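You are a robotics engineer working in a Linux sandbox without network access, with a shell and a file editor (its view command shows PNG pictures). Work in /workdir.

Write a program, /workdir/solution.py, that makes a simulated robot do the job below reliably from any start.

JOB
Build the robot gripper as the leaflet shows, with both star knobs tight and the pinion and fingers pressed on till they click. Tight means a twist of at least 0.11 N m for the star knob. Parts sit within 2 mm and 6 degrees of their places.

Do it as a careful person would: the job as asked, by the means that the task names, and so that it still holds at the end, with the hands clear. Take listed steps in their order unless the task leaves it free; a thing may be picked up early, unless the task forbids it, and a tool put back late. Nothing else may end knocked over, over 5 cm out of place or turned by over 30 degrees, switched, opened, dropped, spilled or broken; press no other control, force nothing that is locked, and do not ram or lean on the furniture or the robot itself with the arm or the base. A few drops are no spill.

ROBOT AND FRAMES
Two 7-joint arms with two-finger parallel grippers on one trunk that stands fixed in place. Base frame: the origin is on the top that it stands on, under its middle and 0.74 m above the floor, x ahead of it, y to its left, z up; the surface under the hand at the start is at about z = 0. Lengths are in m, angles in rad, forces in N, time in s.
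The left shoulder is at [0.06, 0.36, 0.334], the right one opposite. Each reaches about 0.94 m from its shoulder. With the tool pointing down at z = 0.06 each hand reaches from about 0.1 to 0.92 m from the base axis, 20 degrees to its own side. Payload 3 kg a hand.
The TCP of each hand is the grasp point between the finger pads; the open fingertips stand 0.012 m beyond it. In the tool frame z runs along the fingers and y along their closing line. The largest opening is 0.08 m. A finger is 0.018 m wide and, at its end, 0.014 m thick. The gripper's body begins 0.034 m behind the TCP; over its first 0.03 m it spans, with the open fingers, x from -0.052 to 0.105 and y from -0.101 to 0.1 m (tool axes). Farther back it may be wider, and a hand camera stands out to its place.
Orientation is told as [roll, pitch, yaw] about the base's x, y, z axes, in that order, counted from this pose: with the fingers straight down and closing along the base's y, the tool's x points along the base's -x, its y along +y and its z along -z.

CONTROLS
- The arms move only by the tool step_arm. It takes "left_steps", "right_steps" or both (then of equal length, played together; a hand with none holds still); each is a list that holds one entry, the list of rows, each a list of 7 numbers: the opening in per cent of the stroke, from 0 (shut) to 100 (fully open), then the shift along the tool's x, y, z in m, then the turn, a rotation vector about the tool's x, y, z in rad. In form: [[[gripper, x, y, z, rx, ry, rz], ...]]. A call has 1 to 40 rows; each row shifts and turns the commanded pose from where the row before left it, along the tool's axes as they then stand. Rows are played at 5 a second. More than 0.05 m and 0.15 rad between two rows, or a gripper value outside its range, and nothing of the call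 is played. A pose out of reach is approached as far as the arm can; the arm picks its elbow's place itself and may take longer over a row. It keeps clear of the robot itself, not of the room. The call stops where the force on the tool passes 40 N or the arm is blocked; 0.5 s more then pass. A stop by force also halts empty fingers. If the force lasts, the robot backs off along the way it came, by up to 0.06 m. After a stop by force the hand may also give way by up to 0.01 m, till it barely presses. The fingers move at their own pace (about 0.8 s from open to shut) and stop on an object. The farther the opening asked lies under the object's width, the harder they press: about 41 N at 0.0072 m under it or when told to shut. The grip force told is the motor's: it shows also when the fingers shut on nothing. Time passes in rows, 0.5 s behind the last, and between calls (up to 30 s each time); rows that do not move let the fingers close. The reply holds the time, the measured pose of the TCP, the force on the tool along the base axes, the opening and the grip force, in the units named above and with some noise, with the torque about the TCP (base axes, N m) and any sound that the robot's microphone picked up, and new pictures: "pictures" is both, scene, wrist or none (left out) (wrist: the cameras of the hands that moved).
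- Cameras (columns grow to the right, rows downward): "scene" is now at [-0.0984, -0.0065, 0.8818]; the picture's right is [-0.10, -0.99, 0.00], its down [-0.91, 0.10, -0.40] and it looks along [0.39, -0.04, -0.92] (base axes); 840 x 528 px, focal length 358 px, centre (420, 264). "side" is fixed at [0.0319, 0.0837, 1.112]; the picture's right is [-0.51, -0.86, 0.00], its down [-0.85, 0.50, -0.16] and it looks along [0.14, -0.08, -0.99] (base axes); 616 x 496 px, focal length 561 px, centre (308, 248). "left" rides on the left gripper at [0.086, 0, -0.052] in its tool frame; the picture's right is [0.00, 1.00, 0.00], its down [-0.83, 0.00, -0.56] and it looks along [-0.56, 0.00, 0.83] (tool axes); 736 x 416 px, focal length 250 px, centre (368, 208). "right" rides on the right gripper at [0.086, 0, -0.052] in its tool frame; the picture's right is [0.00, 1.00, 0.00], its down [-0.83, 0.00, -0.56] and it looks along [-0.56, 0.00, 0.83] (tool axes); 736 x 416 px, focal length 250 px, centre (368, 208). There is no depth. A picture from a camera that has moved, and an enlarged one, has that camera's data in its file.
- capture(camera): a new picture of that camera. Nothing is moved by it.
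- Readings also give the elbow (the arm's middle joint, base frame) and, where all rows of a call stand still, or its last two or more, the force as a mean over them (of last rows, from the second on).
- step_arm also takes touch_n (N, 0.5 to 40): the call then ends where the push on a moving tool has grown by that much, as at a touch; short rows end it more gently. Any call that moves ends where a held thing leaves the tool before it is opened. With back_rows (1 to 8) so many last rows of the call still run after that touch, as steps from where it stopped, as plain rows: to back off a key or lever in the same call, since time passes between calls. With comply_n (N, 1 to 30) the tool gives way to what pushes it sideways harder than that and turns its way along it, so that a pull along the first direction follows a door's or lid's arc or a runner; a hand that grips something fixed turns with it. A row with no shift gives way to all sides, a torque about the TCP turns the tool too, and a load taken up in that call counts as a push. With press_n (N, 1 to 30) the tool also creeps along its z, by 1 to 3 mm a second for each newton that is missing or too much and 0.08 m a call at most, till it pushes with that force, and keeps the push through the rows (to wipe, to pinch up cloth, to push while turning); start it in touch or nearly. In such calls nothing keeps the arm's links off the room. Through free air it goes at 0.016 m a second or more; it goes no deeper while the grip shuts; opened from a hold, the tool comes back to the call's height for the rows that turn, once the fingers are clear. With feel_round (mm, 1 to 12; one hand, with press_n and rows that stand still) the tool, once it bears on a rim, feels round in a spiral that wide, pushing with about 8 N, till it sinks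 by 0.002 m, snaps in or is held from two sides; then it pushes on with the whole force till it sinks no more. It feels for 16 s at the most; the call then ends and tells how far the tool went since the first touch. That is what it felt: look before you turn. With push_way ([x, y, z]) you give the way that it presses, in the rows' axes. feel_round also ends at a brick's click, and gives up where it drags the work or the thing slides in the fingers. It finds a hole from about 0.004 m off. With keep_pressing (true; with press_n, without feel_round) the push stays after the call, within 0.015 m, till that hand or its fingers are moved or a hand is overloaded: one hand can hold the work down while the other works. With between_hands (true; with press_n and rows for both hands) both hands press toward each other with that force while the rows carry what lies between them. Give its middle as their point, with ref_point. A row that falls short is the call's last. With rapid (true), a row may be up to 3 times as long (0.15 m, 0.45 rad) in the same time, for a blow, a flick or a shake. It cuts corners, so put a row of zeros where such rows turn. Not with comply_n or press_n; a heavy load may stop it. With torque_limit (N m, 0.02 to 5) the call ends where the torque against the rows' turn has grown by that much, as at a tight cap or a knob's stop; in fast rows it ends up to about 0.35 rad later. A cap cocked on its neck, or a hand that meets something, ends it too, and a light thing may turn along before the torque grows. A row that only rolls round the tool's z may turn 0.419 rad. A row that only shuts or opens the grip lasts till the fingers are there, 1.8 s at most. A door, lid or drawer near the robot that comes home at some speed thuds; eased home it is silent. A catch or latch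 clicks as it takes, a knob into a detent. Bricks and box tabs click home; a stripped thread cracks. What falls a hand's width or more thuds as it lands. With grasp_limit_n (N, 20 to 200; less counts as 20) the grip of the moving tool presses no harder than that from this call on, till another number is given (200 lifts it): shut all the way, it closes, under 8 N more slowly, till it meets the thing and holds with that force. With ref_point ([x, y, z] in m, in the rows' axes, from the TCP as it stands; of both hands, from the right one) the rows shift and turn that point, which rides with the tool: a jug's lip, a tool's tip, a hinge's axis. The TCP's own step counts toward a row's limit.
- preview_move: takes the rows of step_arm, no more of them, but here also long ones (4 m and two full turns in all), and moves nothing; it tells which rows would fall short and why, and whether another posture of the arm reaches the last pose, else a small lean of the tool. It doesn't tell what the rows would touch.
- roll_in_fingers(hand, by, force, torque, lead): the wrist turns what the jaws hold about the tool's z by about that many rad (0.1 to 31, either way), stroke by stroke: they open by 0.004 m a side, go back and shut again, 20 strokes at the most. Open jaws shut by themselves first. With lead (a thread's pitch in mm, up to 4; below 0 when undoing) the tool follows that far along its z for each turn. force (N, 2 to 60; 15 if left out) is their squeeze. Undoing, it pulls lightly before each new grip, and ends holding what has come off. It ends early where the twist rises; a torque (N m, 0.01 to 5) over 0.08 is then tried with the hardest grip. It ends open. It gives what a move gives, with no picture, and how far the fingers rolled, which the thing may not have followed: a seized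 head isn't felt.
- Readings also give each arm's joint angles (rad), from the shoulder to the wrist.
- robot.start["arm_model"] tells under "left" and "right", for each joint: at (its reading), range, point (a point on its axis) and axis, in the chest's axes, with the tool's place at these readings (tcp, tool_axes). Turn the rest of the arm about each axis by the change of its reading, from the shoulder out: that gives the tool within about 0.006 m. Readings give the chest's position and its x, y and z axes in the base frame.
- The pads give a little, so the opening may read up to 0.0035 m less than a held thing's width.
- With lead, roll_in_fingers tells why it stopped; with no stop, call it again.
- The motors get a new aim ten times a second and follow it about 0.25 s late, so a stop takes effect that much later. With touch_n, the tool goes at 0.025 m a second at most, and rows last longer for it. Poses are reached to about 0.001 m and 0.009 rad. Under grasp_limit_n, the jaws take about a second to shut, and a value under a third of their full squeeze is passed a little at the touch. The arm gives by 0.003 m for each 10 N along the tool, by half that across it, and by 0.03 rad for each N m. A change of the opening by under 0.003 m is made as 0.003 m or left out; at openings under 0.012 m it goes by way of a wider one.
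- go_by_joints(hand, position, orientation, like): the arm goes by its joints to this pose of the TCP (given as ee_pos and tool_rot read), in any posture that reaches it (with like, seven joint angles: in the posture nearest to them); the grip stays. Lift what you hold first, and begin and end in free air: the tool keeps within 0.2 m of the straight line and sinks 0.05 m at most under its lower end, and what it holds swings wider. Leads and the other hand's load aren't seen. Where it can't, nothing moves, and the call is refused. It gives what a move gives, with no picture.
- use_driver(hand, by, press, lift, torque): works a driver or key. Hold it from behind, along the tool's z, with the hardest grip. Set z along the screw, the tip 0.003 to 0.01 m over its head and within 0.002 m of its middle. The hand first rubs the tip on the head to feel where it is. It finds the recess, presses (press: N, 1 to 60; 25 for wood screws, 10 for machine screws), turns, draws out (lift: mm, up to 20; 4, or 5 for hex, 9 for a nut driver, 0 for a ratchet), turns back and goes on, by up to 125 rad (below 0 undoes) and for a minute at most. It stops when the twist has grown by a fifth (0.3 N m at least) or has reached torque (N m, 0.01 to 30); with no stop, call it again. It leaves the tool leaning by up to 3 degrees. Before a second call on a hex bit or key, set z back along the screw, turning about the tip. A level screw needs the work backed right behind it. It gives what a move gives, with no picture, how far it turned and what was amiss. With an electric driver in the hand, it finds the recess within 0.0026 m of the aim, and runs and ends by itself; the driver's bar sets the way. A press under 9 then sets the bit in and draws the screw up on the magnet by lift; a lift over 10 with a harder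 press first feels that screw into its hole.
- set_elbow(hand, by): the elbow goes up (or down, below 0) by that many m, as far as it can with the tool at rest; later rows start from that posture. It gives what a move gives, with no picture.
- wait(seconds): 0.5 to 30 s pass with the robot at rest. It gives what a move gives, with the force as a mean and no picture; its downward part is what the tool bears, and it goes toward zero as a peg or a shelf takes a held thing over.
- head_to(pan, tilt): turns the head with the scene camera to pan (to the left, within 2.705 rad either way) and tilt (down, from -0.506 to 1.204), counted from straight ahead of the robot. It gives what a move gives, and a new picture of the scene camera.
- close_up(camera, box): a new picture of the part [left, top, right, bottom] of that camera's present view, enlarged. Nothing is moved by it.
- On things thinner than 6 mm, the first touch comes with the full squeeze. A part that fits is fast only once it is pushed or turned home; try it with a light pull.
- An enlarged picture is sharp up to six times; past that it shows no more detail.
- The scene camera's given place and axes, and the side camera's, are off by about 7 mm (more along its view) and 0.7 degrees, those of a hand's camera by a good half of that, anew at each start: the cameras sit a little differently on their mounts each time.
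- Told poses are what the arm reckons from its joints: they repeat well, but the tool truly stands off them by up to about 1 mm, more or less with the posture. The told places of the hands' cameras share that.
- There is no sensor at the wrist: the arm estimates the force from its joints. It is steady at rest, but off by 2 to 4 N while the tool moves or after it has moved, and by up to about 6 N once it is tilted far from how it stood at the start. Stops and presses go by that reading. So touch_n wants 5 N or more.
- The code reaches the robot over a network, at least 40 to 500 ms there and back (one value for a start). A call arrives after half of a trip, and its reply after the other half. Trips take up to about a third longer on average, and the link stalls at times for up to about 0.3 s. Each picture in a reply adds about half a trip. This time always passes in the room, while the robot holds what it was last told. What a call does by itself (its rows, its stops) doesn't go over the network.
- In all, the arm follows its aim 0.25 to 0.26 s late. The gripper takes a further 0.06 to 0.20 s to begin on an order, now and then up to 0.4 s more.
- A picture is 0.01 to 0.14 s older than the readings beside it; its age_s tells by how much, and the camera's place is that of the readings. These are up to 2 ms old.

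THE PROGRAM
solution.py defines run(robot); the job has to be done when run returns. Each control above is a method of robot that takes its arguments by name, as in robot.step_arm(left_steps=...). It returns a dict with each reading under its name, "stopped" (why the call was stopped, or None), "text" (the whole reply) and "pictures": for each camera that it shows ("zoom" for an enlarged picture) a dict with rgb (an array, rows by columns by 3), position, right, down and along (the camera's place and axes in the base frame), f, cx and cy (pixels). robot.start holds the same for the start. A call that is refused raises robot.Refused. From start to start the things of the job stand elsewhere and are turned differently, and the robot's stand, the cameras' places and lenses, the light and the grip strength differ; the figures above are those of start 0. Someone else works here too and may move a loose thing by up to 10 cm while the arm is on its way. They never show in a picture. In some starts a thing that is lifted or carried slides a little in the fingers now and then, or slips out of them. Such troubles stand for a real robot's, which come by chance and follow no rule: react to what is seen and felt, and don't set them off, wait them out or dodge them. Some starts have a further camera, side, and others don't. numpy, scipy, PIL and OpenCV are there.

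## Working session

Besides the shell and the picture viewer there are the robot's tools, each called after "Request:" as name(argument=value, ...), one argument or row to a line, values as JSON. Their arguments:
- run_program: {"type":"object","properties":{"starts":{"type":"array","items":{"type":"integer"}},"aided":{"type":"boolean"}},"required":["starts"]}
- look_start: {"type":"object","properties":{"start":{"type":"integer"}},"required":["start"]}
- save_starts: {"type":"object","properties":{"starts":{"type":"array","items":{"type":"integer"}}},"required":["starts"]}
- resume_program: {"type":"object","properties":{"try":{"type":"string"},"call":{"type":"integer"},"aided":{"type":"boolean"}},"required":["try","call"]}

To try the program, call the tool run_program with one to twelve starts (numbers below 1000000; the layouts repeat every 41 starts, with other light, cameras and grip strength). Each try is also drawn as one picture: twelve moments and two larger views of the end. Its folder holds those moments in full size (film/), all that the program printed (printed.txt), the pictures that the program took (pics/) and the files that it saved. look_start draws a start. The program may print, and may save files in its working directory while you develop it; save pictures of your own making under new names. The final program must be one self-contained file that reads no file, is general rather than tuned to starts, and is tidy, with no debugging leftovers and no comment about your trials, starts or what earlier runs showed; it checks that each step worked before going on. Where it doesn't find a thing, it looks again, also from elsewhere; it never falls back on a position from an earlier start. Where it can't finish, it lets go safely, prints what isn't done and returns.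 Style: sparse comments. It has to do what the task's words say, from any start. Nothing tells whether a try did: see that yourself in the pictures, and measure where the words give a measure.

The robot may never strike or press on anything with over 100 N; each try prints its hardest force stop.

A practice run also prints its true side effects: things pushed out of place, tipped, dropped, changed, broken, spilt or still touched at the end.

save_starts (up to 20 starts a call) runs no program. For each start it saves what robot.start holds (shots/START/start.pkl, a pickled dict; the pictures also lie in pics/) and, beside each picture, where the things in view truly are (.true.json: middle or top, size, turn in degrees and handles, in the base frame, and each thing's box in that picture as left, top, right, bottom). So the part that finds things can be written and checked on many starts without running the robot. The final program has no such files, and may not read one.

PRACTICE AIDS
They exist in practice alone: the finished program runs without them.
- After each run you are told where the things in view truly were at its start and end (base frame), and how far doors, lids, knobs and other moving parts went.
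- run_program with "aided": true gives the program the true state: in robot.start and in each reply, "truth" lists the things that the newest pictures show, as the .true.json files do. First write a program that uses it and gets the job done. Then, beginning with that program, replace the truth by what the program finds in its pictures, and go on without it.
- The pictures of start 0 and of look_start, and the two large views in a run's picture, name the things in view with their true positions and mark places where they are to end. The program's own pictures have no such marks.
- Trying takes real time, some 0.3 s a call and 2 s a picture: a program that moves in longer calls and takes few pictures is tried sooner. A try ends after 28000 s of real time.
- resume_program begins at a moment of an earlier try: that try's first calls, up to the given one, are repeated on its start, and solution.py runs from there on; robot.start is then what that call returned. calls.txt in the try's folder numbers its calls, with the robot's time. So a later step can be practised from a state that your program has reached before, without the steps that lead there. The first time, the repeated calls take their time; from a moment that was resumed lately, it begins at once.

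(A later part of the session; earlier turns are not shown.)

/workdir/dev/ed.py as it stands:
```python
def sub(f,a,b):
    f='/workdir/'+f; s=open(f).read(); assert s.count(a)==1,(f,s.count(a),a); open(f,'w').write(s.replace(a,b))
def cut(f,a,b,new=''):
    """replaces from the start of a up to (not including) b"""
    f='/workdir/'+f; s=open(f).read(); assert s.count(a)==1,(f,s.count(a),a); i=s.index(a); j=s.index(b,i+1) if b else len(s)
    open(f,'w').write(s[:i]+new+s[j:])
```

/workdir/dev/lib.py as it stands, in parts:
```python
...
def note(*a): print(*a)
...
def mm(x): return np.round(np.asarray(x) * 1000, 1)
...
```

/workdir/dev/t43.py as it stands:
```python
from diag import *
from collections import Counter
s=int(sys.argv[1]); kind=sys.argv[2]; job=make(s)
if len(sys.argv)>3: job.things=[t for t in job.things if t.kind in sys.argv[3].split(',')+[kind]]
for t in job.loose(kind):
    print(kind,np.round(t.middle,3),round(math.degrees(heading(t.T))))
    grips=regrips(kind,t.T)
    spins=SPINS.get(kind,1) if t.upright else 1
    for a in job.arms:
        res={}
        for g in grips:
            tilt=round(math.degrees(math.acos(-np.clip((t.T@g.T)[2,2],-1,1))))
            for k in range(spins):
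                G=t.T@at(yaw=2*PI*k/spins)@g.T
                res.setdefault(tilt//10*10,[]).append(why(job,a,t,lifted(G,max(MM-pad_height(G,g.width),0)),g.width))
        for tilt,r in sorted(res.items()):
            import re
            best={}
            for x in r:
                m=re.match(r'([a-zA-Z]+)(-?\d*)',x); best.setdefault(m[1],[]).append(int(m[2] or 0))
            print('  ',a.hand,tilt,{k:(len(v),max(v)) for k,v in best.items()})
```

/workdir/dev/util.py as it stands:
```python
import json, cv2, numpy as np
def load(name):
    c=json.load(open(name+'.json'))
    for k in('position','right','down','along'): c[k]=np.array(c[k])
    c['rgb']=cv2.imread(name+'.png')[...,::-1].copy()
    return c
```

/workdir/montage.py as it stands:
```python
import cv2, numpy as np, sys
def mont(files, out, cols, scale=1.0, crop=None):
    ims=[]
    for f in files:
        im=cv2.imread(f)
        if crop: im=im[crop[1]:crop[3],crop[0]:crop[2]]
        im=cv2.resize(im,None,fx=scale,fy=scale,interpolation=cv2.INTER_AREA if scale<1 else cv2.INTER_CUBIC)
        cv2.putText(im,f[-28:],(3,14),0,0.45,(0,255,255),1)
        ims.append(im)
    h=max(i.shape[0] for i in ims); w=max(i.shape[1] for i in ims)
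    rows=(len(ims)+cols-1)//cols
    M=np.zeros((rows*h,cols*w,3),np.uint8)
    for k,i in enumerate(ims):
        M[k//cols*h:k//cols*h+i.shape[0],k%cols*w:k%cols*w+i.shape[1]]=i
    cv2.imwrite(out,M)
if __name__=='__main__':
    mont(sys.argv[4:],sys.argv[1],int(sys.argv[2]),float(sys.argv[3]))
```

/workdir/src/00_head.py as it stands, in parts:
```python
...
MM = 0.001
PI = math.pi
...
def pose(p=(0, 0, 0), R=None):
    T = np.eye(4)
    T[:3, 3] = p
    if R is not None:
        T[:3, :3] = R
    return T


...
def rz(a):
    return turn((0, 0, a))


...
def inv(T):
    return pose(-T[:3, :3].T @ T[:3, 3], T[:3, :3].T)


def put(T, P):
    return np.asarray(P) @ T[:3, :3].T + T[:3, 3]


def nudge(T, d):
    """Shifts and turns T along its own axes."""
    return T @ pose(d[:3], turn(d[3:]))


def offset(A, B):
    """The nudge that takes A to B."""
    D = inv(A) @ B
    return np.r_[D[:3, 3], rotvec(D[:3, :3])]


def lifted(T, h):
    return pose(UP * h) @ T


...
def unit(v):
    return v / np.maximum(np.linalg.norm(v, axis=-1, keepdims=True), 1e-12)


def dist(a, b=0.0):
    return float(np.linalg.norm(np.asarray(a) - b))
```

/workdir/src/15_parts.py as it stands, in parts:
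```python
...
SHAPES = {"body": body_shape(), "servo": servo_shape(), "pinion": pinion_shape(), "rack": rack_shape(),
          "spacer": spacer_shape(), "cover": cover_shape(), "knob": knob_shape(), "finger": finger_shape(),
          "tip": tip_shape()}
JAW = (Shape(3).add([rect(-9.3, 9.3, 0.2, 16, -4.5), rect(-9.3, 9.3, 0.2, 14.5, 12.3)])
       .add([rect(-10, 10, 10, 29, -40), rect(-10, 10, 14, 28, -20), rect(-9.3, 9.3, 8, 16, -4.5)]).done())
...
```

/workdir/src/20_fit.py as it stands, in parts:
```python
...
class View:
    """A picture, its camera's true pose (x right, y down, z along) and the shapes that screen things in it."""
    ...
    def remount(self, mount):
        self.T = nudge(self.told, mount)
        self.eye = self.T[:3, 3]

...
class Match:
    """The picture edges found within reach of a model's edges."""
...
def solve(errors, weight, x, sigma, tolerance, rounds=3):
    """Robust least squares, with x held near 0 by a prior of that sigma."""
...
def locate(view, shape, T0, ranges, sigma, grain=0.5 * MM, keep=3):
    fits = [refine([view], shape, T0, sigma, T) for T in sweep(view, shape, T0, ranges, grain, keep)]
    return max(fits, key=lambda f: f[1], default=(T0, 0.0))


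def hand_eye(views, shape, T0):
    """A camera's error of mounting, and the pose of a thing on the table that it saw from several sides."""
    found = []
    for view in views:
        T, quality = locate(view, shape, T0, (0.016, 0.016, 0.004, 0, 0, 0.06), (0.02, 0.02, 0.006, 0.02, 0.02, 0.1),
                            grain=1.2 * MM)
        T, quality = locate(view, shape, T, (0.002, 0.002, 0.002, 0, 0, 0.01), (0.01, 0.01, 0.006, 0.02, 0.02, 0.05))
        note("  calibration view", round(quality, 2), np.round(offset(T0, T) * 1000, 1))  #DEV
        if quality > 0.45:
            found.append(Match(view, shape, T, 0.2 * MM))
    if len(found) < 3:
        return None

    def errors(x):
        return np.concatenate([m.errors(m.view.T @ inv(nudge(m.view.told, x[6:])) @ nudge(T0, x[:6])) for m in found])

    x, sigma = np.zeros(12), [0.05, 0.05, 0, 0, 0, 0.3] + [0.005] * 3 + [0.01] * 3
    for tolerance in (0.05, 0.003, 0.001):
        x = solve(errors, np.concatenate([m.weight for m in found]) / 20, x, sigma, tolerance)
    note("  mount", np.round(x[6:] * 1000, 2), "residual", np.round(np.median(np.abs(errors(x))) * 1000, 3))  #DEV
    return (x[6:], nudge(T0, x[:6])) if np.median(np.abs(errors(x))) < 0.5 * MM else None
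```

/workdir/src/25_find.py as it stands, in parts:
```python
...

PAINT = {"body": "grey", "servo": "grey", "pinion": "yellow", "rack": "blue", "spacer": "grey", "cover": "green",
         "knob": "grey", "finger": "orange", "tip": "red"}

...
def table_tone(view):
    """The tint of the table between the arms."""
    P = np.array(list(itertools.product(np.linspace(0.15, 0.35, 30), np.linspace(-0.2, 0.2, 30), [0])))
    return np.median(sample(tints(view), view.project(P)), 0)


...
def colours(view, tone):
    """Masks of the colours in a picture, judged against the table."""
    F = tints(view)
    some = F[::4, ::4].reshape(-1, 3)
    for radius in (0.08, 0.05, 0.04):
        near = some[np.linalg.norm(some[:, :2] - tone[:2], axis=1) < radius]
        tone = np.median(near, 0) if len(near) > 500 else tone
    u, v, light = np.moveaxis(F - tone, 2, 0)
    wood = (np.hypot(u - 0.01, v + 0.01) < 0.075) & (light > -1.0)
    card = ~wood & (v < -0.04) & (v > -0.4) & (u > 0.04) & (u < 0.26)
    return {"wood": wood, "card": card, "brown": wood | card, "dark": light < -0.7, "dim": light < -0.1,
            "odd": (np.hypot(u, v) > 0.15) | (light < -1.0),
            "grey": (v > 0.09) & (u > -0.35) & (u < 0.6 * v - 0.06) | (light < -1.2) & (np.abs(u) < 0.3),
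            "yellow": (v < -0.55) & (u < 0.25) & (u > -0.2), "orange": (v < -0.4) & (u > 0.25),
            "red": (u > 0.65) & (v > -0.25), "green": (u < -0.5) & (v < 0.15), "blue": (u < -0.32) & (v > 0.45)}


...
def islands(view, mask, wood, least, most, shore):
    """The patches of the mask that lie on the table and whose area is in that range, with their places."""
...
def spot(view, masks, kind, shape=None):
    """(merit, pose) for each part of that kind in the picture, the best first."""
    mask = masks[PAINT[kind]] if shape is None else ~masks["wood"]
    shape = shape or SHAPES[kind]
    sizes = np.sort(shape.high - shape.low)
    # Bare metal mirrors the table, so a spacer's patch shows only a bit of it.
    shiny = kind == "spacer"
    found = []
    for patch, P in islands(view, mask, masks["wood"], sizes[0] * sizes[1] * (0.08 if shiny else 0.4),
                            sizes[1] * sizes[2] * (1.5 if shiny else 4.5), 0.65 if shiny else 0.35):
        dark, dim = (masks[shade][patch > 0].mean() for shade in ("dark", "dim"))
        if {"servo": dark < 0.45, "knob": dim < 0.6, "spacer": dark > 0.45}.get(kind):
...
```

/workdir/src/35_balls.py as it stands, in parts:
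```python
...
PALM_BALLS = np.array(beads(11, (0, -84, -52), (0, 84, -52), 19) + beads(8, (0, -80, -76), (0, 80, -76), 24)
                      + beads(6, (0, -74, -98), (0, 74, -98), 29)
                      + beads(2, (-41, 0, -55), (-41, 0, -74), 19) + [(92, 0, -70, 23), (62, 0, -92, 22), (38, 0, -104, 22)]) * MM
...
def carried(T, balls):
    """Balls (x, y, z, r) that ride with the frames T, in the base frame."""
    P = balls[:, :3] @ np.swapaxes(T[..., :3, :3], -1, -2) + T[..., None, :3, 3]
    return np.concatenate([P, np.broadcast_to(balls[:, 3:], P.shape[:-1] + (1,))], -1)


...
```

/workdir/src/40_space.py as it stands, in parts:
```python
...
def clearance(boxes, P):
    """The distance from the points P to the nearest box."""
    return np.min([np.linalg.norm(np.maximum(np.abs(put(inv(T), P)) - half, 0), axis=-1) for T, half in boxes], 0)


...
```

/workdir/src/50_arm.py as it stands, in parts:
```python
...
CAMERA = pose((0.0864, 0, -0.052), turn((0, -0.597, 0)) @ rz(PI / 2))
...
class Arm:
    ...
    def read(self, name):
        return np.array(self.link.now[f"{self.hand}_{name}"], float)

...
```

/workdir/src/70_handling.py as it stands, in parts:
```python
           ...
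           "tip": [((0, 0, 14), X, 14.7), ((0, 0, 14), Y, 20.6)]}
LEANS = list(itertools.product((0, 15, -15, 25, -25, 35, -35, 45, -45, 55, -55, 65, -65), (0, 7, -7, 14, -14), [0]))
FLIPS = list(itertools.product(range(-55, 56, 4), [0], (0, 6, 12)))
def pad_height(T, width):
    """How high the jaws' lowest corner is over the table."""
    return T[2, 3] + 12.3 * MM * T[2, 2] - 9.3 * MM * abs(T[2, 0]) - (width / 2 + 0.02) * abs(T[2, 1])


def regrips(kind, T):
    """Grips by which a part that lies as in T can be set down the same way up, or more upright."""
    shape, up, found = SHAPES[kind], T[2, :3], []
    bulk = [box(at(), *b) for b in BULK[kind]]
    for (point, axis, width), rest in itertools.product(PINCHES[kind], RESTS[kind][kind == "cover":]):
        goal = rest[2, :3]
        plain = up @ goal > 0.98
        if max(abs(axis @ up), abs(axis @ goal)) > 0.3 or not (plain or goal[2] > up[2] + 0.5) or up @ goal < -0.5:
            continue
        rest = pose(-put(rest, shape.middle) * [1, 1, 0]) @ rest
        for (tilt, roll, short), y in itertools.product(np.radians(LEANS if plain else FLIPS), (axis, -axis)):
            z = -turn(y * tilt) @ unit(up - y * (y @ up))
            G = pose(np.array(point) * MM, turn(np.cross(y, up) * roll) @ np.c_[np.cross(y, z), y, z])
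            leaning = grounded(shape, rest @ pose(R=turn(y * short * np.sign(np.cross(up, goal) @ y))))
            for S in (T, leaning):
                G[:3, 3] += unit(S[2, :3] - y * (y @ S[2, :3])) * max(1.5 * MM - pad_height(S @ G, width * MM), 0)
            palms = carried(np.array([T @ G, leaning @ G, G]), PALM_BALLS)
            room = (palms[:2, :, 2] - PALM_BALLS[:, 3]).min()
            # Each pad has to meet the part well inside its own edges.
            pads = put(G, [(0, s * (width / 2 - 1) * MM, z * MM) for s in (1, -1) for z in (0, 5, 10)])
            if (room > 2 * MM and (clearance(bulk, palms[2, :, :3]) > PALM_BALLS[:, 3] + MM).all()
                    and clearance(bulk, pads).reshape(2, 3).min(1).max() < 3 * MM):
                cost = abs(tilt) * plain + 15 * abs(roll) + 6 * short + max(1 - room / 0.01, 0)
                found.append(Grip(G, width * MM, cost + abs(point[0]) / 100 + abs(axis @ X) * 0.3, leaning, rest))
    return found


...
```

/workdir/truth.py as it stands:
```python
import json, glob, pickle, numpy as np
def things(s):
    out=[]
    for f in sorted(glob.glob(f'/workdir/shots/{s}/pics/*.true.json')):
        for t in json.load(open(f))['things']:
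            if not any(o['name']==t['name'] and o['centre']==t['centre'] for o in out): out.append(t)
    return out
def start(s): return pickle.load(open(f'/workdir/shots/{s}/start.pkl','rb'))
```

View /workdir/runs/030_start53/film.png

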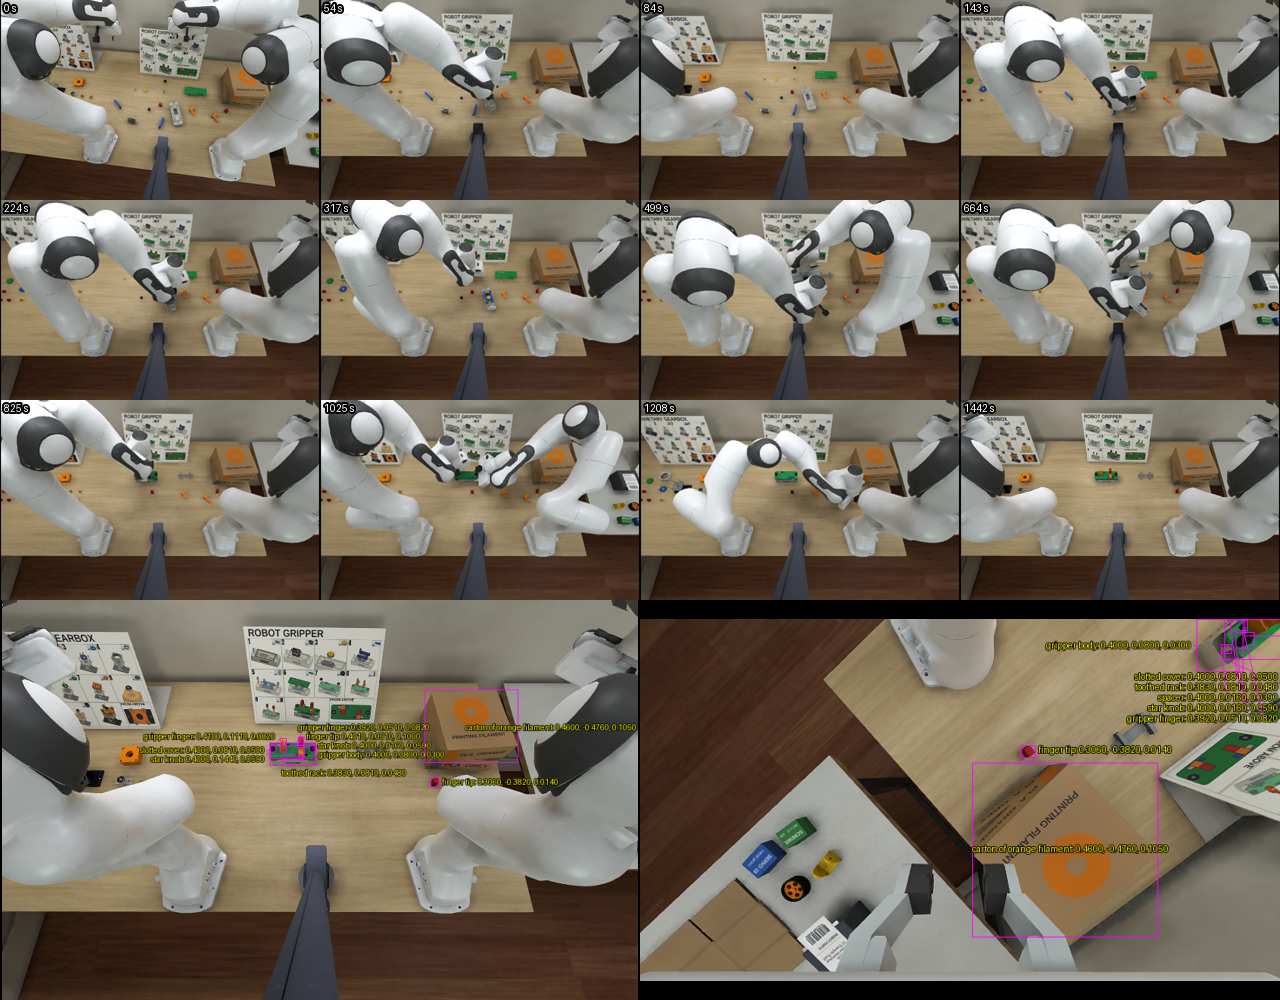

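```bash
cd /workdir && python - <<'E'
import sys; sys.path.insert(0,'dev')
from ed import *
sub('src/70_handling.py','LEANS = list(itertools.product((0, 15, -15, 25, -25, 35, -35, 45, -45, 55, -55, 65, -65), (0, 7, -7, 14, -14), [0]))',
 'LEANS = list(itertools.product([0] + [s * a for a in (15, *range(25, 66, 5)) for s in (1, -1)], (0, 7, -7, 14, -14, 21, -21), [0]))')
sub('src/70_handling.py','''                G[:3, 3] += unit(S[2, :3] - y * (y @ S[2, :3])) * max(1.5 * MM - pad_height(S @ G, width * MM), 0)
''','''                height = min(pad_height(S @ G, width * MM), palm_height(S @ G) - MM if plain else 1)
                G[:3, 3] += unit(S[2, :3] - y * (y @ S[2, :3])) * max(1.5 * MM - height, 0)
''')
sub('src/70_handling.py','''            palms = carried(np.array([T @ G, leaning @ G, G]), PALM_BALLS)
            room = (palms[:2, :, 2] - PALM_BALLS[:, 3]).min()
''','''            room = min(palm_height(T @ G), palm_height(leaning @ G))
''')
sub('src/70_handling.py','clearance(bulk, palms[2, :, :3])','clearance(bulk, put(G, PALM_BALLS[:, :3]))')
sub('src/70_handling.py','''def regrips(kind, T):''','''def palm_height(T):
    return (put(T, PALM_BALLS[:, :3])[:, 2] - PALM_BALLS[:, 3]).min()


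def regrips(kind, T):''')
E
(timeout 250 python dev/t43.py 2 pinion body; timeout 250 python dev/t43.py 30 knob body | head -14; timeout 250 python dev/t43.py 6 cover body; timeout 250 python dev/t43.py 24 cover body ) 2>&1 | cut -c1-220 | grep -v "  left"; timeout 200 python dev/st.py runs/030_start53/c0581_trouble.state tip v/p.png | cut -c1-300
```

```text
pinion [ 0.146 -0.266  0.004] -154
   right 0 {'ownbase': (96, -23)}
   right 10 {'ownbase': (64, -15)}
   right 20 {'ownbase': (64, -7)}
   right 30 {'ownbase': (96, -3)}
   right 40 {'ownbase': (64, -10)}
knob [ 0.135 -0.265  0.007] -151
   right 0 {'ownbase': (72, -35)}
   right 10 {'ownbase': (192, -15)}
   right 20 {'ownbase': (192, -9)}
   right 30 {'ownbase': (288, -3)}
   right 40 {'ownbase': (144, -10)}
   right 50 {'ownbase': (72, -4)}
knob [ 0.289 -0.223  0.006] 149
cover [ 0.379 -0.32   0.014] -87
   right 0 {'leaflet': (20, -7)}
   right 10 {'leaflet': (38, -7), 'body': (2, -10)}
   right 20 {'leaflet': (36, -8), 'body': (4, -17)}
cover [ 0.432 -0.124  0.014] -91
   right 0 {'leaflet': (20, -16)}
   right 10 {'leaflet': (40, -15)}
   right 20 {'leaflet': (40, -16)}
tip [ 0.305 -0.382  0.014] left ['carton-29', 'carton-29', 'carton-23', 'carton-19']
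   regrips [('carton-29', 188), ('carton-23', 38), ('carton-19', 14), ('carton-17', 11), ('carton-7', 11), ('carton-13', 11), ('carton-11', 10), ('carton-24', 10)]
tip [ 0.305 -0.382  0.014] right ['carton-29', 'carton-29', 'carton-23', 'carton-19']
   regrips [('carton-29', 188), ('reach', 41), ('carton-23', 38), ('carton-19', 14), ('carton-17', 11), ('carton-7', 11), ('carton-13', 11), ('carton-11', 10)]
```

```bash
cd /workdir && python - <<'E'
import sys; sys.path.insert(0,'/workdir/dev')
from tr import *
from collections import Counter
c=Counter()
for s in range(41):
    for t in things(s): c[(t['name'],tuple(t['size']))]+=1
for k,v in sorted(c.items()): print(k,v)
E
cat dev/tr.py | head -40; ls runs/030_start53/ | grep -E "cover|near|see_body" | head -40
```

```text
('carton of grey filament', (0.21, 0.21, 0.07)) 2
('carton of orange filament', (0.21, 0.21, 0.07)) 23
('finger tip', (0.015, 0.021, 0.028)) 82
('gearbox cover', (0.06, 0.06, 0.023)) 4
('gripper body', (0.148, 0.056, 0.06)) 41
('gripper finger', (0.017, 0.034, 0.056)) 82
('leaflet', (0.42, 0.193, 0.265)) 42
('pinion', (0.027, 0.027, 0.008)) 41
('servo', (0.054, 0.02, 0.041)) 41
('slotted cover', (0.148, 0.056, 0.005)) 41
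('spacer', (0.012, 0.012, 0.018)) 81
('star knob', (0.02, 0.02, 0.013)) 82
('thumb nut', (0.02, 0.02, 0.013)) 12
('toothed rack', (0.072, 0.013, 0.036)) 82
from lib import *
sys.path.insert(0,'/workdir')
from truth import things, start
NAMES = {"gripper body": "body", "servo": "servo", "slotted cover": "cover", "toothed rack": "rack", "spacer": "spacer",
         "finger tip": "tip", "pinion": "pinion", "star knob": "knob", "gripper finger": "finger"}
def true_parts(s):
    out=[]
    for t in things(s%41):
        c, yaw = np.array(t["centre"]), math.radians(t["yaw"])
        if t["name"] in NAMES:
            kind = NAMES[t["name"]]; R = rz(yaw)
            if kind == "finger" and t["tilt"] > 45: R = rz(yaw) @ turn((0, math.radians(t["tilt"]), 0))
            T = pose(c - R @ SHAPES[kind].middle, R)
            if t["tilt"] < 5: T[2, 3] = 0.012 * (kind == "cover")
            out.append((kind,T))
    return out
c0221_cover.state
s0019_see_body.jpg
s0019_see_body.pkl
s0026_see_body.jpg
s0026_see_body.pkl
s0031_see_body.jpg
s0031_see_body.pkl
s0038_see_body.jpg
s0038_see_body.pkl
s0069_see_body.jpg
s0069_see_body.pkl
s0072_near_servo.jpg
s0072_near_servo.pkl
s0077_see_body.jpg
s0077_see_body.pkl
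s0087_see_body.jpg
s0087_see_body.pkl
s0090_near_pinion.jpg
s0090_near_pinion.pkl
s0099_see_body.jpg
s0099_see_body.pkl
s0102_see_body.jpg
s0102_see_body.pkl
s0111_see_body.jpg
s0111_see_body.pkl
s0121_see_body.jpg
s0121_see_body.pkl
s0124_near_rack.jpg
s0124_near_rack.pkl
s0129_see_body.jpg
s0129_see_body.pkl
s0141_see_body.jpg
s0141_see_body.pkl
s0144_near_rack.jpg
s0144_near_rack.pkl
s0149_see_body.jpg
s0149_see_body.pkl
s0159_see_body.jpg
s0159_see_body.pkl
s0162_near_spacer.jpg
```

```bash
cd /workdir && ls runs/030_start53/ | grep -E "cover" ; python montage.py v/m.png 2 0.9 $(ls runs/030_start53/s*_cover.jpg | head -4); ls runs/030_start53/film
```

```text
c0221_cover.state
s0224_see_cover.jpg
s0224_see_cover.pkl
s0227_low_cover.jpg
s0227_low_cover.pkl
s0229_shut_cover.jpg
s0229_shut_cover.pkl
s0234_held_cover.jpg
s0234_held_cover.pkl
s0239_member_cover.jpg
s0239_member_cover.pkl
00_0s.png
01_54s.png
02_84s.png
03_143s.png
04_224s.png
05_317s.png
06_499s.png
07_664s.png
08_825s.png
09_1025s.png
10_1208s.png
11_1442s.png
```

View /workdir/v/m.png

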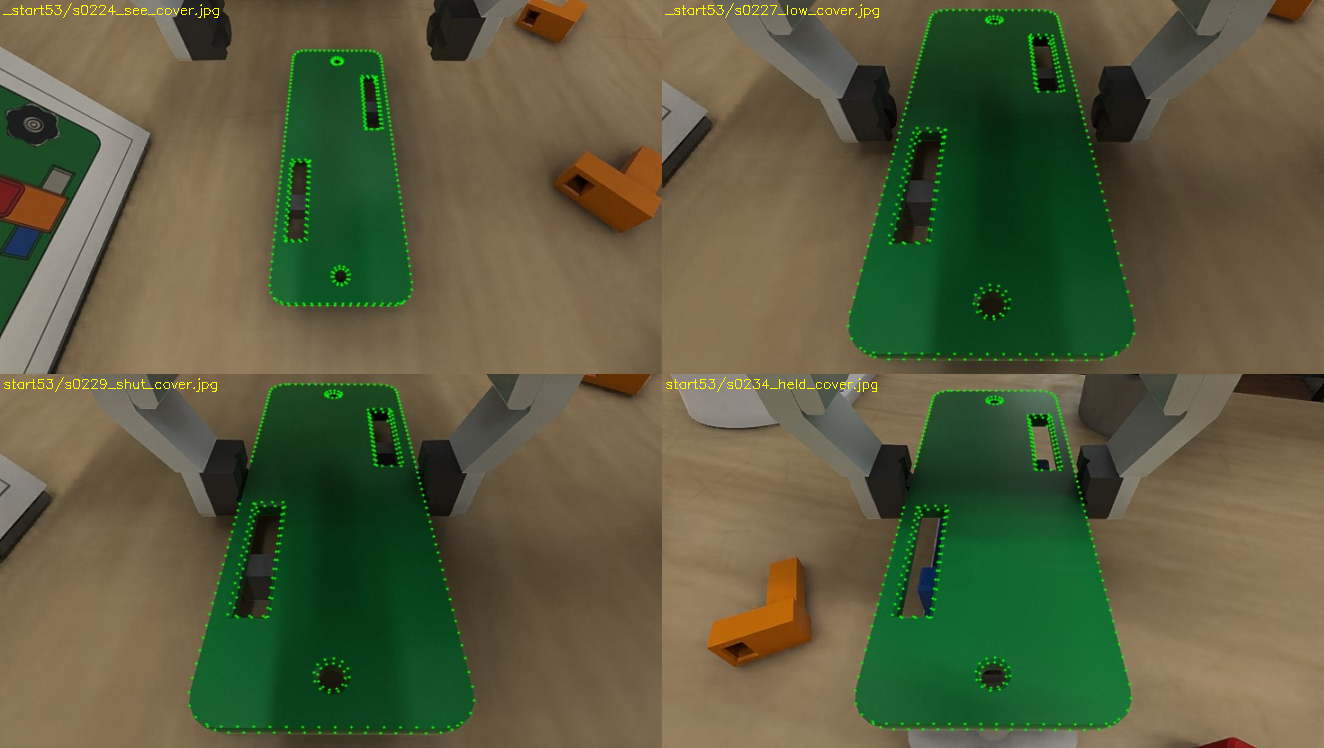

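```bash
cd /workdir && python - <<'E'
import sys; sys.path.insert(0,'dev')
from ed import *
cut('src/20_fit.py','def hand_eye(views, shape, T0):',None,'''def hand_eye(views, shape, T0):
    """A camera's error of mounting, and the pose of a thing on the table that it saw from several sides."""
    def errors(x):
        return np.concatenate([m.errors(m.view.T @ inv(nudge(m.view.told, x[6:])) @ nudge(T0, x[:6])) for m in found])

    x, sigma = np.zeros(12), [0.05, 0.05, 0, 0, 0, 0.3] + [0.005] * 3 + [0.01] * 3
    for reach, lean, enough in ((0.018, 0.01, 2), (0.003, 0.003, 3), (0.002, 0.003, 3)):
        found = []
        for view in views:
            view.remount(x[6:])
            T = nudge(T0, x[:6])
            for r in (reach, 0.002):
                T, quality = locate(view, shape, T, (r, r, 0.7 * r, 0, 0, 3.5 * r), (0.02, 0.02, 0.01, lean, lean, 0.1),
                                    max(r / 15, 0.5 * MM))
            note("  calibration view", round(quality, 2), np.round(offset(nudge(T0, x[:6]), T) * 1000, 1))  #DEV
            if quality > 0.45:
                found.append(Match(view, shape, T, 0.2 * MM))
        if len(found) < enough:
            return None
        for tolerance in (0.05, 0.003, 0.001):
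            x = solve(errors, np.concatenate([m.weight for m in found]) / 20, x, sigma, tolerance)
        note("  mount", np.round(x[6:] * 1000, 2), "residual", np.round(np.median(np.abs(errors(x))) * 1000, 3))  #DEV
    return (x[6:], nudge(T0, x[:6])) if np.median(np.abs(errors(x))) < 0.5 * MM else None
''')
E
cat > dev/t44.py <<'E'
"""offline hand_eye on the recorded calibration pictures"""
from lib import *
import re, os, time
def views_of(run, call):
    pics=sorted(f for f in glob.glob(run+'/pics/*_zoom.json'))
    pics=[f for f in pics if int(os.path.basename(f).split('_')[0])<=call+1]
    return pics
for run in sys.argv[1:]:
    log=open(run+'/log.txt').read().splitlines()
    calls=[int(re.match(r'\[(\d+)',l)[1]) for l in log if '  mount' in l]
    for call in sorted(set(calls)):
        snaps=[f for f in sorted(glob.glob(run+'/s*_see_body.pkl')) if int(os.path.basename(f)[1:5])<call]
        d=pickle.load(open(snaps[-1],'rb'))
        pics=views_of(run,call)
        k=min(range(len(pics)),key=lambda i:(lambda c:dist(c['position'],d['told'][:3,3])+abs(c['f']-d['f'])*1e-3)(json.load(open(pics[i]))))
        gap=np.array(json.load(open(pics[k]))['position'])-d['told'][:3,3]
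        views=[]
        for f in pics[k:k+4]:
            p=load(f[:-5]); p['position']=p['position']-gap; v=View(p); v.tool=v.told@inv(CAMERA)
            v.screens=[(JAW,v.tool@pose(R=rz(a))@pose((0,0.04,0))) for a in (0,PI)]; views.append(v)
        T=d['poses'][0]; print('==',run,call,[os.path.basename(f)[:3] for f in pics[k:k+4]],mm(gap)); t0=time.process_time()
        hand_eye(views,SHAPES['body'],lifted(T,-T[2,3])); print('cpu',round(time.process_time()-t0,1))
E
cd dev && timeout 500 python t44.py ../runs/030_start45 ../runs/030_start54 ../runs/030_start49 | cut -c1-150
```

```text
== ../runs/030_start45 118 ['117'] [-70.3  17.5  98.9]
  calibration view 0.2 [ 20.2 -10.4 -13.4   6.7   2.2 -24.7]
cpu 0.4
== ../runs/030_start45 143 ['130', '132', '134', '137'] [-59.4  -7.8  -2.9]
  calibration view 0.08 [ 17.1 -15.8 -12.9  -7.    2.   74.5]
  calibration view 0.13 [  8.9 -10.5 -11.1   0.1   2.3  74.2]
  calibration view 0.08 [ 14.5 -16.8 -11.1  -4.   -3.7 -73. ]
  calibration view 0.09 [ 15.6 -15.4 -14.8   0.4   9.3 -42.2]
cpu 2.4
== ../runs/030_start54 35 ['023', '031'] [-1.3 -0.3 -1. ]
  calibration view 0.68 [ 0.  -0.1 -1.5 -2.7 -0.5 -0.1]
  calibration view 0.7 [ 1.  -1.6 -1.5  0.5  0.9  0.1]
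  mount [ 0.94  1.21 -1.08  0.03 -0.66 -0.67] residual 0.089
  calibration view 0.68 [ 0.   0.   0.1 -2.2  0.3 -0.5]
  calibration view 0.7 [ 0.  -0.   0.   0.   0.1 -0.3]
cpu 2.3
== ../runs/030_start54 51 ['046', '047'] [-1.9  0.9 -2.5]
  calibration view 0.73 [ 0.9  3.3 -0.1 -1.6 -0.5 -3.9]
  calibration view 0.75 [ 0.8  3.3 -0.2 -1.6 -0.1 -4.2]
  mount [-0.03  0.32  0.12 -0.06  0.58  0.96] residual 0.078
  calibration view 0.73 [ 0.1  0.  -0.1 -0.6 -1.   0.5]
  calibration view 0.75 [ 0.  -0.  -0.1 -0.8 -0.6  0.2]
cpu 2.0
== ../runs/030_start49 26 ['025', '027'] [ 0.8 -1.3 -1.5]
  calibration view 0.53 [ 1.2  0.9 -2.5 24.   5.   1.4]
  calibration view 0.48 [ 4.1 -2.8 -2.8  7.8 -2.9  0. ]
  mount [ -1.93  -4.07  -6.13   0.13 -12.63  -8.13] residual 0.227
  calibration view 0.53 [-0.1  0.2  0.1  9.6 -0.1  0.4]
  calibration view 0.48 [ 0.  -0.2 -0.2 -6.7 -0.  -0.9]
cpu 1.8
== ../runs/030_start49 51 ['030', '032', '033', '037'] [ 57.3 -12.6  -3.2]
  calibration view 0.11 [-20.    0.4  -5.5  12.3   6.7  35.3]
  calibration view 0.13 [ -5.6   2.3 -11.5  -4.5  -7.5  46.3]
  calibration view 0.13 [-3.9 -0.5 -7.4 -5.8  5.9 32.8]
  calibration view 0.15 [-19.9 -18.1   0.1  -6.3 -12.1 -37.7]
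cpu 1.5
```

```bash
cd /workdir && python - <<'E'
import sys; sys.path.insert(0,'dev')
from ed import *
sub('src/25_find.py','''PAINT = {"body": "grey", "servo": "grey", "pinion": "yellow", "rack": "blue", "spacer": "grey", "cover": "green",
         "knob": "grey", "finger": "orange", "tip": "red"}''','''PAINT = {"body": "grey pale", "servo": "grey", "pinion": "yellow", "rack": "blue", "spacer": "grey", "cover": "green",
         "knob": "grey", "finger": "orange", "tip": "red"}''')
sub('src/25_find.py','''    return {"wood": wood, "card": card,''','''    grey = (v > 0.09) & (u > -0.35) & (u < 0.6 * v - 0.06) | (light < -1.2) & (np.abs(u) < 0.3)
    return {"wood": wood, "card": card,''')
sub('src/25_find.py','''            "odd": (np.hypot(u, v) > 0.15) | (light < -1.0),
            "grey": (v > 0.09) & (u > -0.35) & (u < 0.6 * v - 0.06) | (light < -1.2) & (np.abs(u) < 0.3),
''','''            "odd": (np.hypot(u, v) > 0.15) | (light < -1.0), "grey": grey, "pale": grey & (light > -0.5),
''')
sub('src/25_find.py','''    mask = masks[PAINT[kind]] if shape is None else ~masks["wood"]
''','''    paints = [masks[paint] for paint in PAINT[kind].split()] if shape is None else [~masks["wood"]]
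''')
sub('src/25_find.py','''    found = []
    for patch, P in islands(view, mask, masks["wood"], sizes[0] * sizes[1] * (0.08 if shiny else 0.4),
                            sizes[1] * sizes[2] * (1.5 if shiny else 4.5), 0.65 if shiny else 0.35):
''','''    limits = (sizes[0] * sizes[1] * (0.08 if shiny else 0.4), sizes[1] * sizes[2] * (1.5 if shiny else 4.5),
              0.65 if shiny else 0.35)
    found = []
    for patch, P in (island for mask in paints for island in islands(view, mask, masks["wood"], *limits)):
''')
E
cat > dev/t45.py <<'E'
from lib import *
for run in sys.argv[1:]:
    v=View(load(run+'/pics/006_scene')); tone=table_tone(v); m=colours(v,tone)
    print(run,[(round(q,2),np.round(T[:2,3],3)) for q,T in spot(v,m,'body')])
E
cd dev; timeout 300 python t45.py ../runs/030_start*
```

```text
Traceback (most recent call last):
  File "/workdir/dev/t45.py", line 3, in <module>
    v=View(load(run+'/pics/006_scene')); tone=table_tone(v); m=colours(v,tone)
           ~~~~^^^^^^^^^^^^^^^^^^^^^^^
  File "/workdir/dev/util.py", line 3, in load
    c=json.load(open(name+'.json'))
                ~~~~^^^^^^^^^^^^^^
FileNotFoundError: [Errno 2] No such file or directory: '../runs/030_start42/pics/006_scene.json'
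```

```bash
cd /workdir/dev; cat > t45.py <<'E'
from lib import *
for run in sys.argv[1:]:
    fs=sorted(glob.glob(run+'/pics/00[1-9]_scene.json'))
    if not fs: continue
    v=View(load(fs[0][:-5])); tone=table_tone(v); m=colours(v,tone)
    print(run,[(round(q,2),np.round(T[:2,3],3)) for q,T in spot(v,m,'body')])
E
timeout 300 python t45.py ../runs/030_start*
```

```text
../runs/030_start42 [(np.float64(0.74), array([ 0.42 , -0.108])), (np.float64(0.74), array([ 0.42 , -0.108]))]
../runs/030_start44 [(np.float64(0.73), array([0.308, 0.12 ])), (np.float64(0.73), array([0.308, 0.12 ]))]
../runs/030_start45 [(np.float64(0.53), array([ 0.152, -0.   ]))]
../runs/030_start49 [(np.float64(0.73), array([0.28 , 0.028])), (np.float64(0.73), array([0.28 , 0.028]))]
../runs/030_start51 [(np.float64(0.62), array([ 0.356, -0.056])), (np.float64(0.62), array([ 0.356, -0.056]))]
../runs/030_start52 [(np.float64(0.66), array([0.255, 0.25 ])), (np.float64(0.66), array([0.255, 0.25 ]))]
../runs/030_start53 [(np.float64(0.62), array([ 0.243, -0.052])), (np.float64(0.62), array([ 0.243, -0.052]))]
../runs/030_start54 [(np.float64(0.6), array([0.12 , 0.172])), (np.float64(0.6), array([0.12 , 0.172])), (np.float64(0.14), array([0.049, 0.016]))]
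```

```bash
cd /workdir && for k in rack spacer cover finger tip servo; do echo == $k; grep -h "member $k" runs/030_start*/log.txt | sed 's/.*member [a-z]* //' | awk '{gsub(/[\[\]]/," "); printf "%s(%s,%s,%s) ", $1,$2,$3,$4} END {print ""}' | cut -c1-1500; done; grep -h "held" runs/030_start*/log.txt | awk '{gsub(/[\[\]]/," "); if ($6>$5+0.08) print $4,$5,$6,$7,$8,$9,$10,$12}' | sort | column -c 200 | head -40
```

```text
== rack
0.63(-0.6,0.3,0.2) 0.61(-0.7,0.1,-0.3) 0.43(-0.1,-0.,0.) 0.41(0.2,-0.,0.) 0.59(1.1,0.,1.1) 0.6(0.1,-0.,-0.3) 0.39(0.2,-0.8,0.) 0.38(-0.7,0.8,0.) 0.62(3.9,-0.2,1.) 0.53(2.4,-0.1,-1.6) 0.57(-0.3,-0.2,-0.3) 0.43(-3.1,0.6,0.) 0.48(-2.6,0.5,0.) 0.49(-2.3,0.6,0.) 0.5(-2.2,0.6,0.) 0.46(-2.1,0.6,0.) 0.5(-2.3,0.5,0.) 0.44(-2.1,0.6,0.) 0.49(-2.,0.6,0.) 0.6(1.6,-0.4,2.4) 0.65(0.4,-0.3,0.5) 0.51(1.3,-0.1,1.3) 0.38(1.3,-0.2,0.) 0.34(-1.,-0.4,0.) 0.69(-0.4,0.1,0.2) 0.72(0.1,-0.2,0.2) 0.37(-0.,-0.2,0.) 0.49(-0.1,0.1,0.) 0.53(-0.,0.4,0.9) 0.58(0.6,0.,-0.5) 0.64(-0.2,0.1,0.) 0.67(-0.1,-0.2,0.2) 0.54(0.7,-0.4,0.) 0.45(0.6,0.,0.) 0.55(0.,-0.1,0.5) 0.58(-0.2,-0.,0.8) 0.4(0.6,-0.1,0.) 0.47(0.7,0.4,0.) 
== spacer
0.78(0.4,-0.7,-1.) 0.69(1.,0.1,-0.9) 0.72(-0.6,0.,-0.3) 0.74(-0.8,1.2,-1.5) 0.65(-0.4,-0.,0.2) 0.66(0.5,-0.,-0.3) 0.5(0.3,0.6,-0.1) 0.53(0.6,-0.2,-0.2) 0.71(0.8,0.4,-1.6) 0.73(0.,0.3,-0.2) 0.57(-0.2,-0.4,-0.5) 0.64(-0.3,-0.3,-0.3) 0.69(0.5,-0.9,-1.3) 0.65(0.4,-0.1,-0.) 0.6(0.,0.1,-0.) 0.55(-0.3,-0.,0.3) 
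== cover
0.59(0.2,0.,-0.2) 0.59(-0.,0.,-0.2) 0.58(-0.1,-0.,0.) 0.5(0.2,-0.1,-0.2) 0.7(0.,0.,-0.1) 0.55(-0.1,0.2,-0.7) 0.66(-0.2,0.,0.1) 0.55(-0.1,0.,-0.) 
== finger
0.72(-0.9,0.1,1.3) 0.72(1.6,0.1,1.7) 0.48(0.2,0.2,0.) 0.49(1.2,0.4,0.) 0.62(1.1,-0.3,1.5) 0.61(-0.7,0.,1.5) 0.5(-0.2,0.4,0.) 0.48(0.1,0.2,0.) 0.56(2.7,-0.2,5.5) 0.5(2.1,0.1,6.1) 0.47(-0.,-0.7,2.5) 0.58(-1.2,-1.2,2.3) 0.47(-0.5,-0.7,2.8) 0.51(1.1,-0.2,3.2) 0.5(1.2,-0.1,4.1) 0.49(1.3,-0.1,3.6) 0.47(-0.,-0.7,2.6) 0.56(-1.1,-0.9,2.3) 0.46(0.3,-0.4,2.3) 0.5(1.8,0.4,5.) 0.52(1.4,0.1,3.3) 0.5(1.5,0.1,3.5) 0.47(0.3,-0.4,2.2) 0.6(-1.1,-0.1,2.1) 0.41(-0.4,0.1,0.) 0.39(0.3,0.1,0.) 0.65(-0.5,-0.3,0.8) 0.78(-0.9,-0.3,1.) 0.57(0.,-0.,0.) 0.51(-0.,-0.2,0.) 0.76(0.6,-0.1,1.4) 0.76(-0.1,-0.1,0.7) 0.72(0.5,0.2,0.) 0.62(0.2,-0.1,1.7) 0.63(0.2,-0.4,1.1) 0.49(-0.7,0.2,0.) 0.61(-0.4,-0.3,0.) 
== tip
0.6(-1.,-1.6,2.) 0.44(1.7,-1.1,0.5) 0.51(-0.2,-4.3,3.8) 0.59(0.4,-1.4,2.1) 0.57(-0.2,-2.3,1.) 0.63(-0.4,-2.1,0.) 0.57(-0.,-1.6,1.5) 0.52(0.3,-0.7,1.6) 0.56(-0.3,-5.5,3.8) 0.52(-0.4,-3.5,2.5) 0.46(0.5,-1.9,2.2) 0.67(0.8,-0.7,0.2) 0.63(-1.6,-0.9,-1.1) 0.62(-0.5,-1.6,0.6) 
== servo
0.54(0.1,-0.5,-0.1) 0.53(-0.4,0.1,-0.6) 0.39(0.3,0.1,-0.4) 0.44(-0.1,-0.2,-0.3) 0.4(-0.1,0.5,-0.2) 0.44(-0.3,-0.1,-0.) 0.49(0.4,0.,-0.3) 0.48(0.5,-0.1,-0.2) bash: column: command not found
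```

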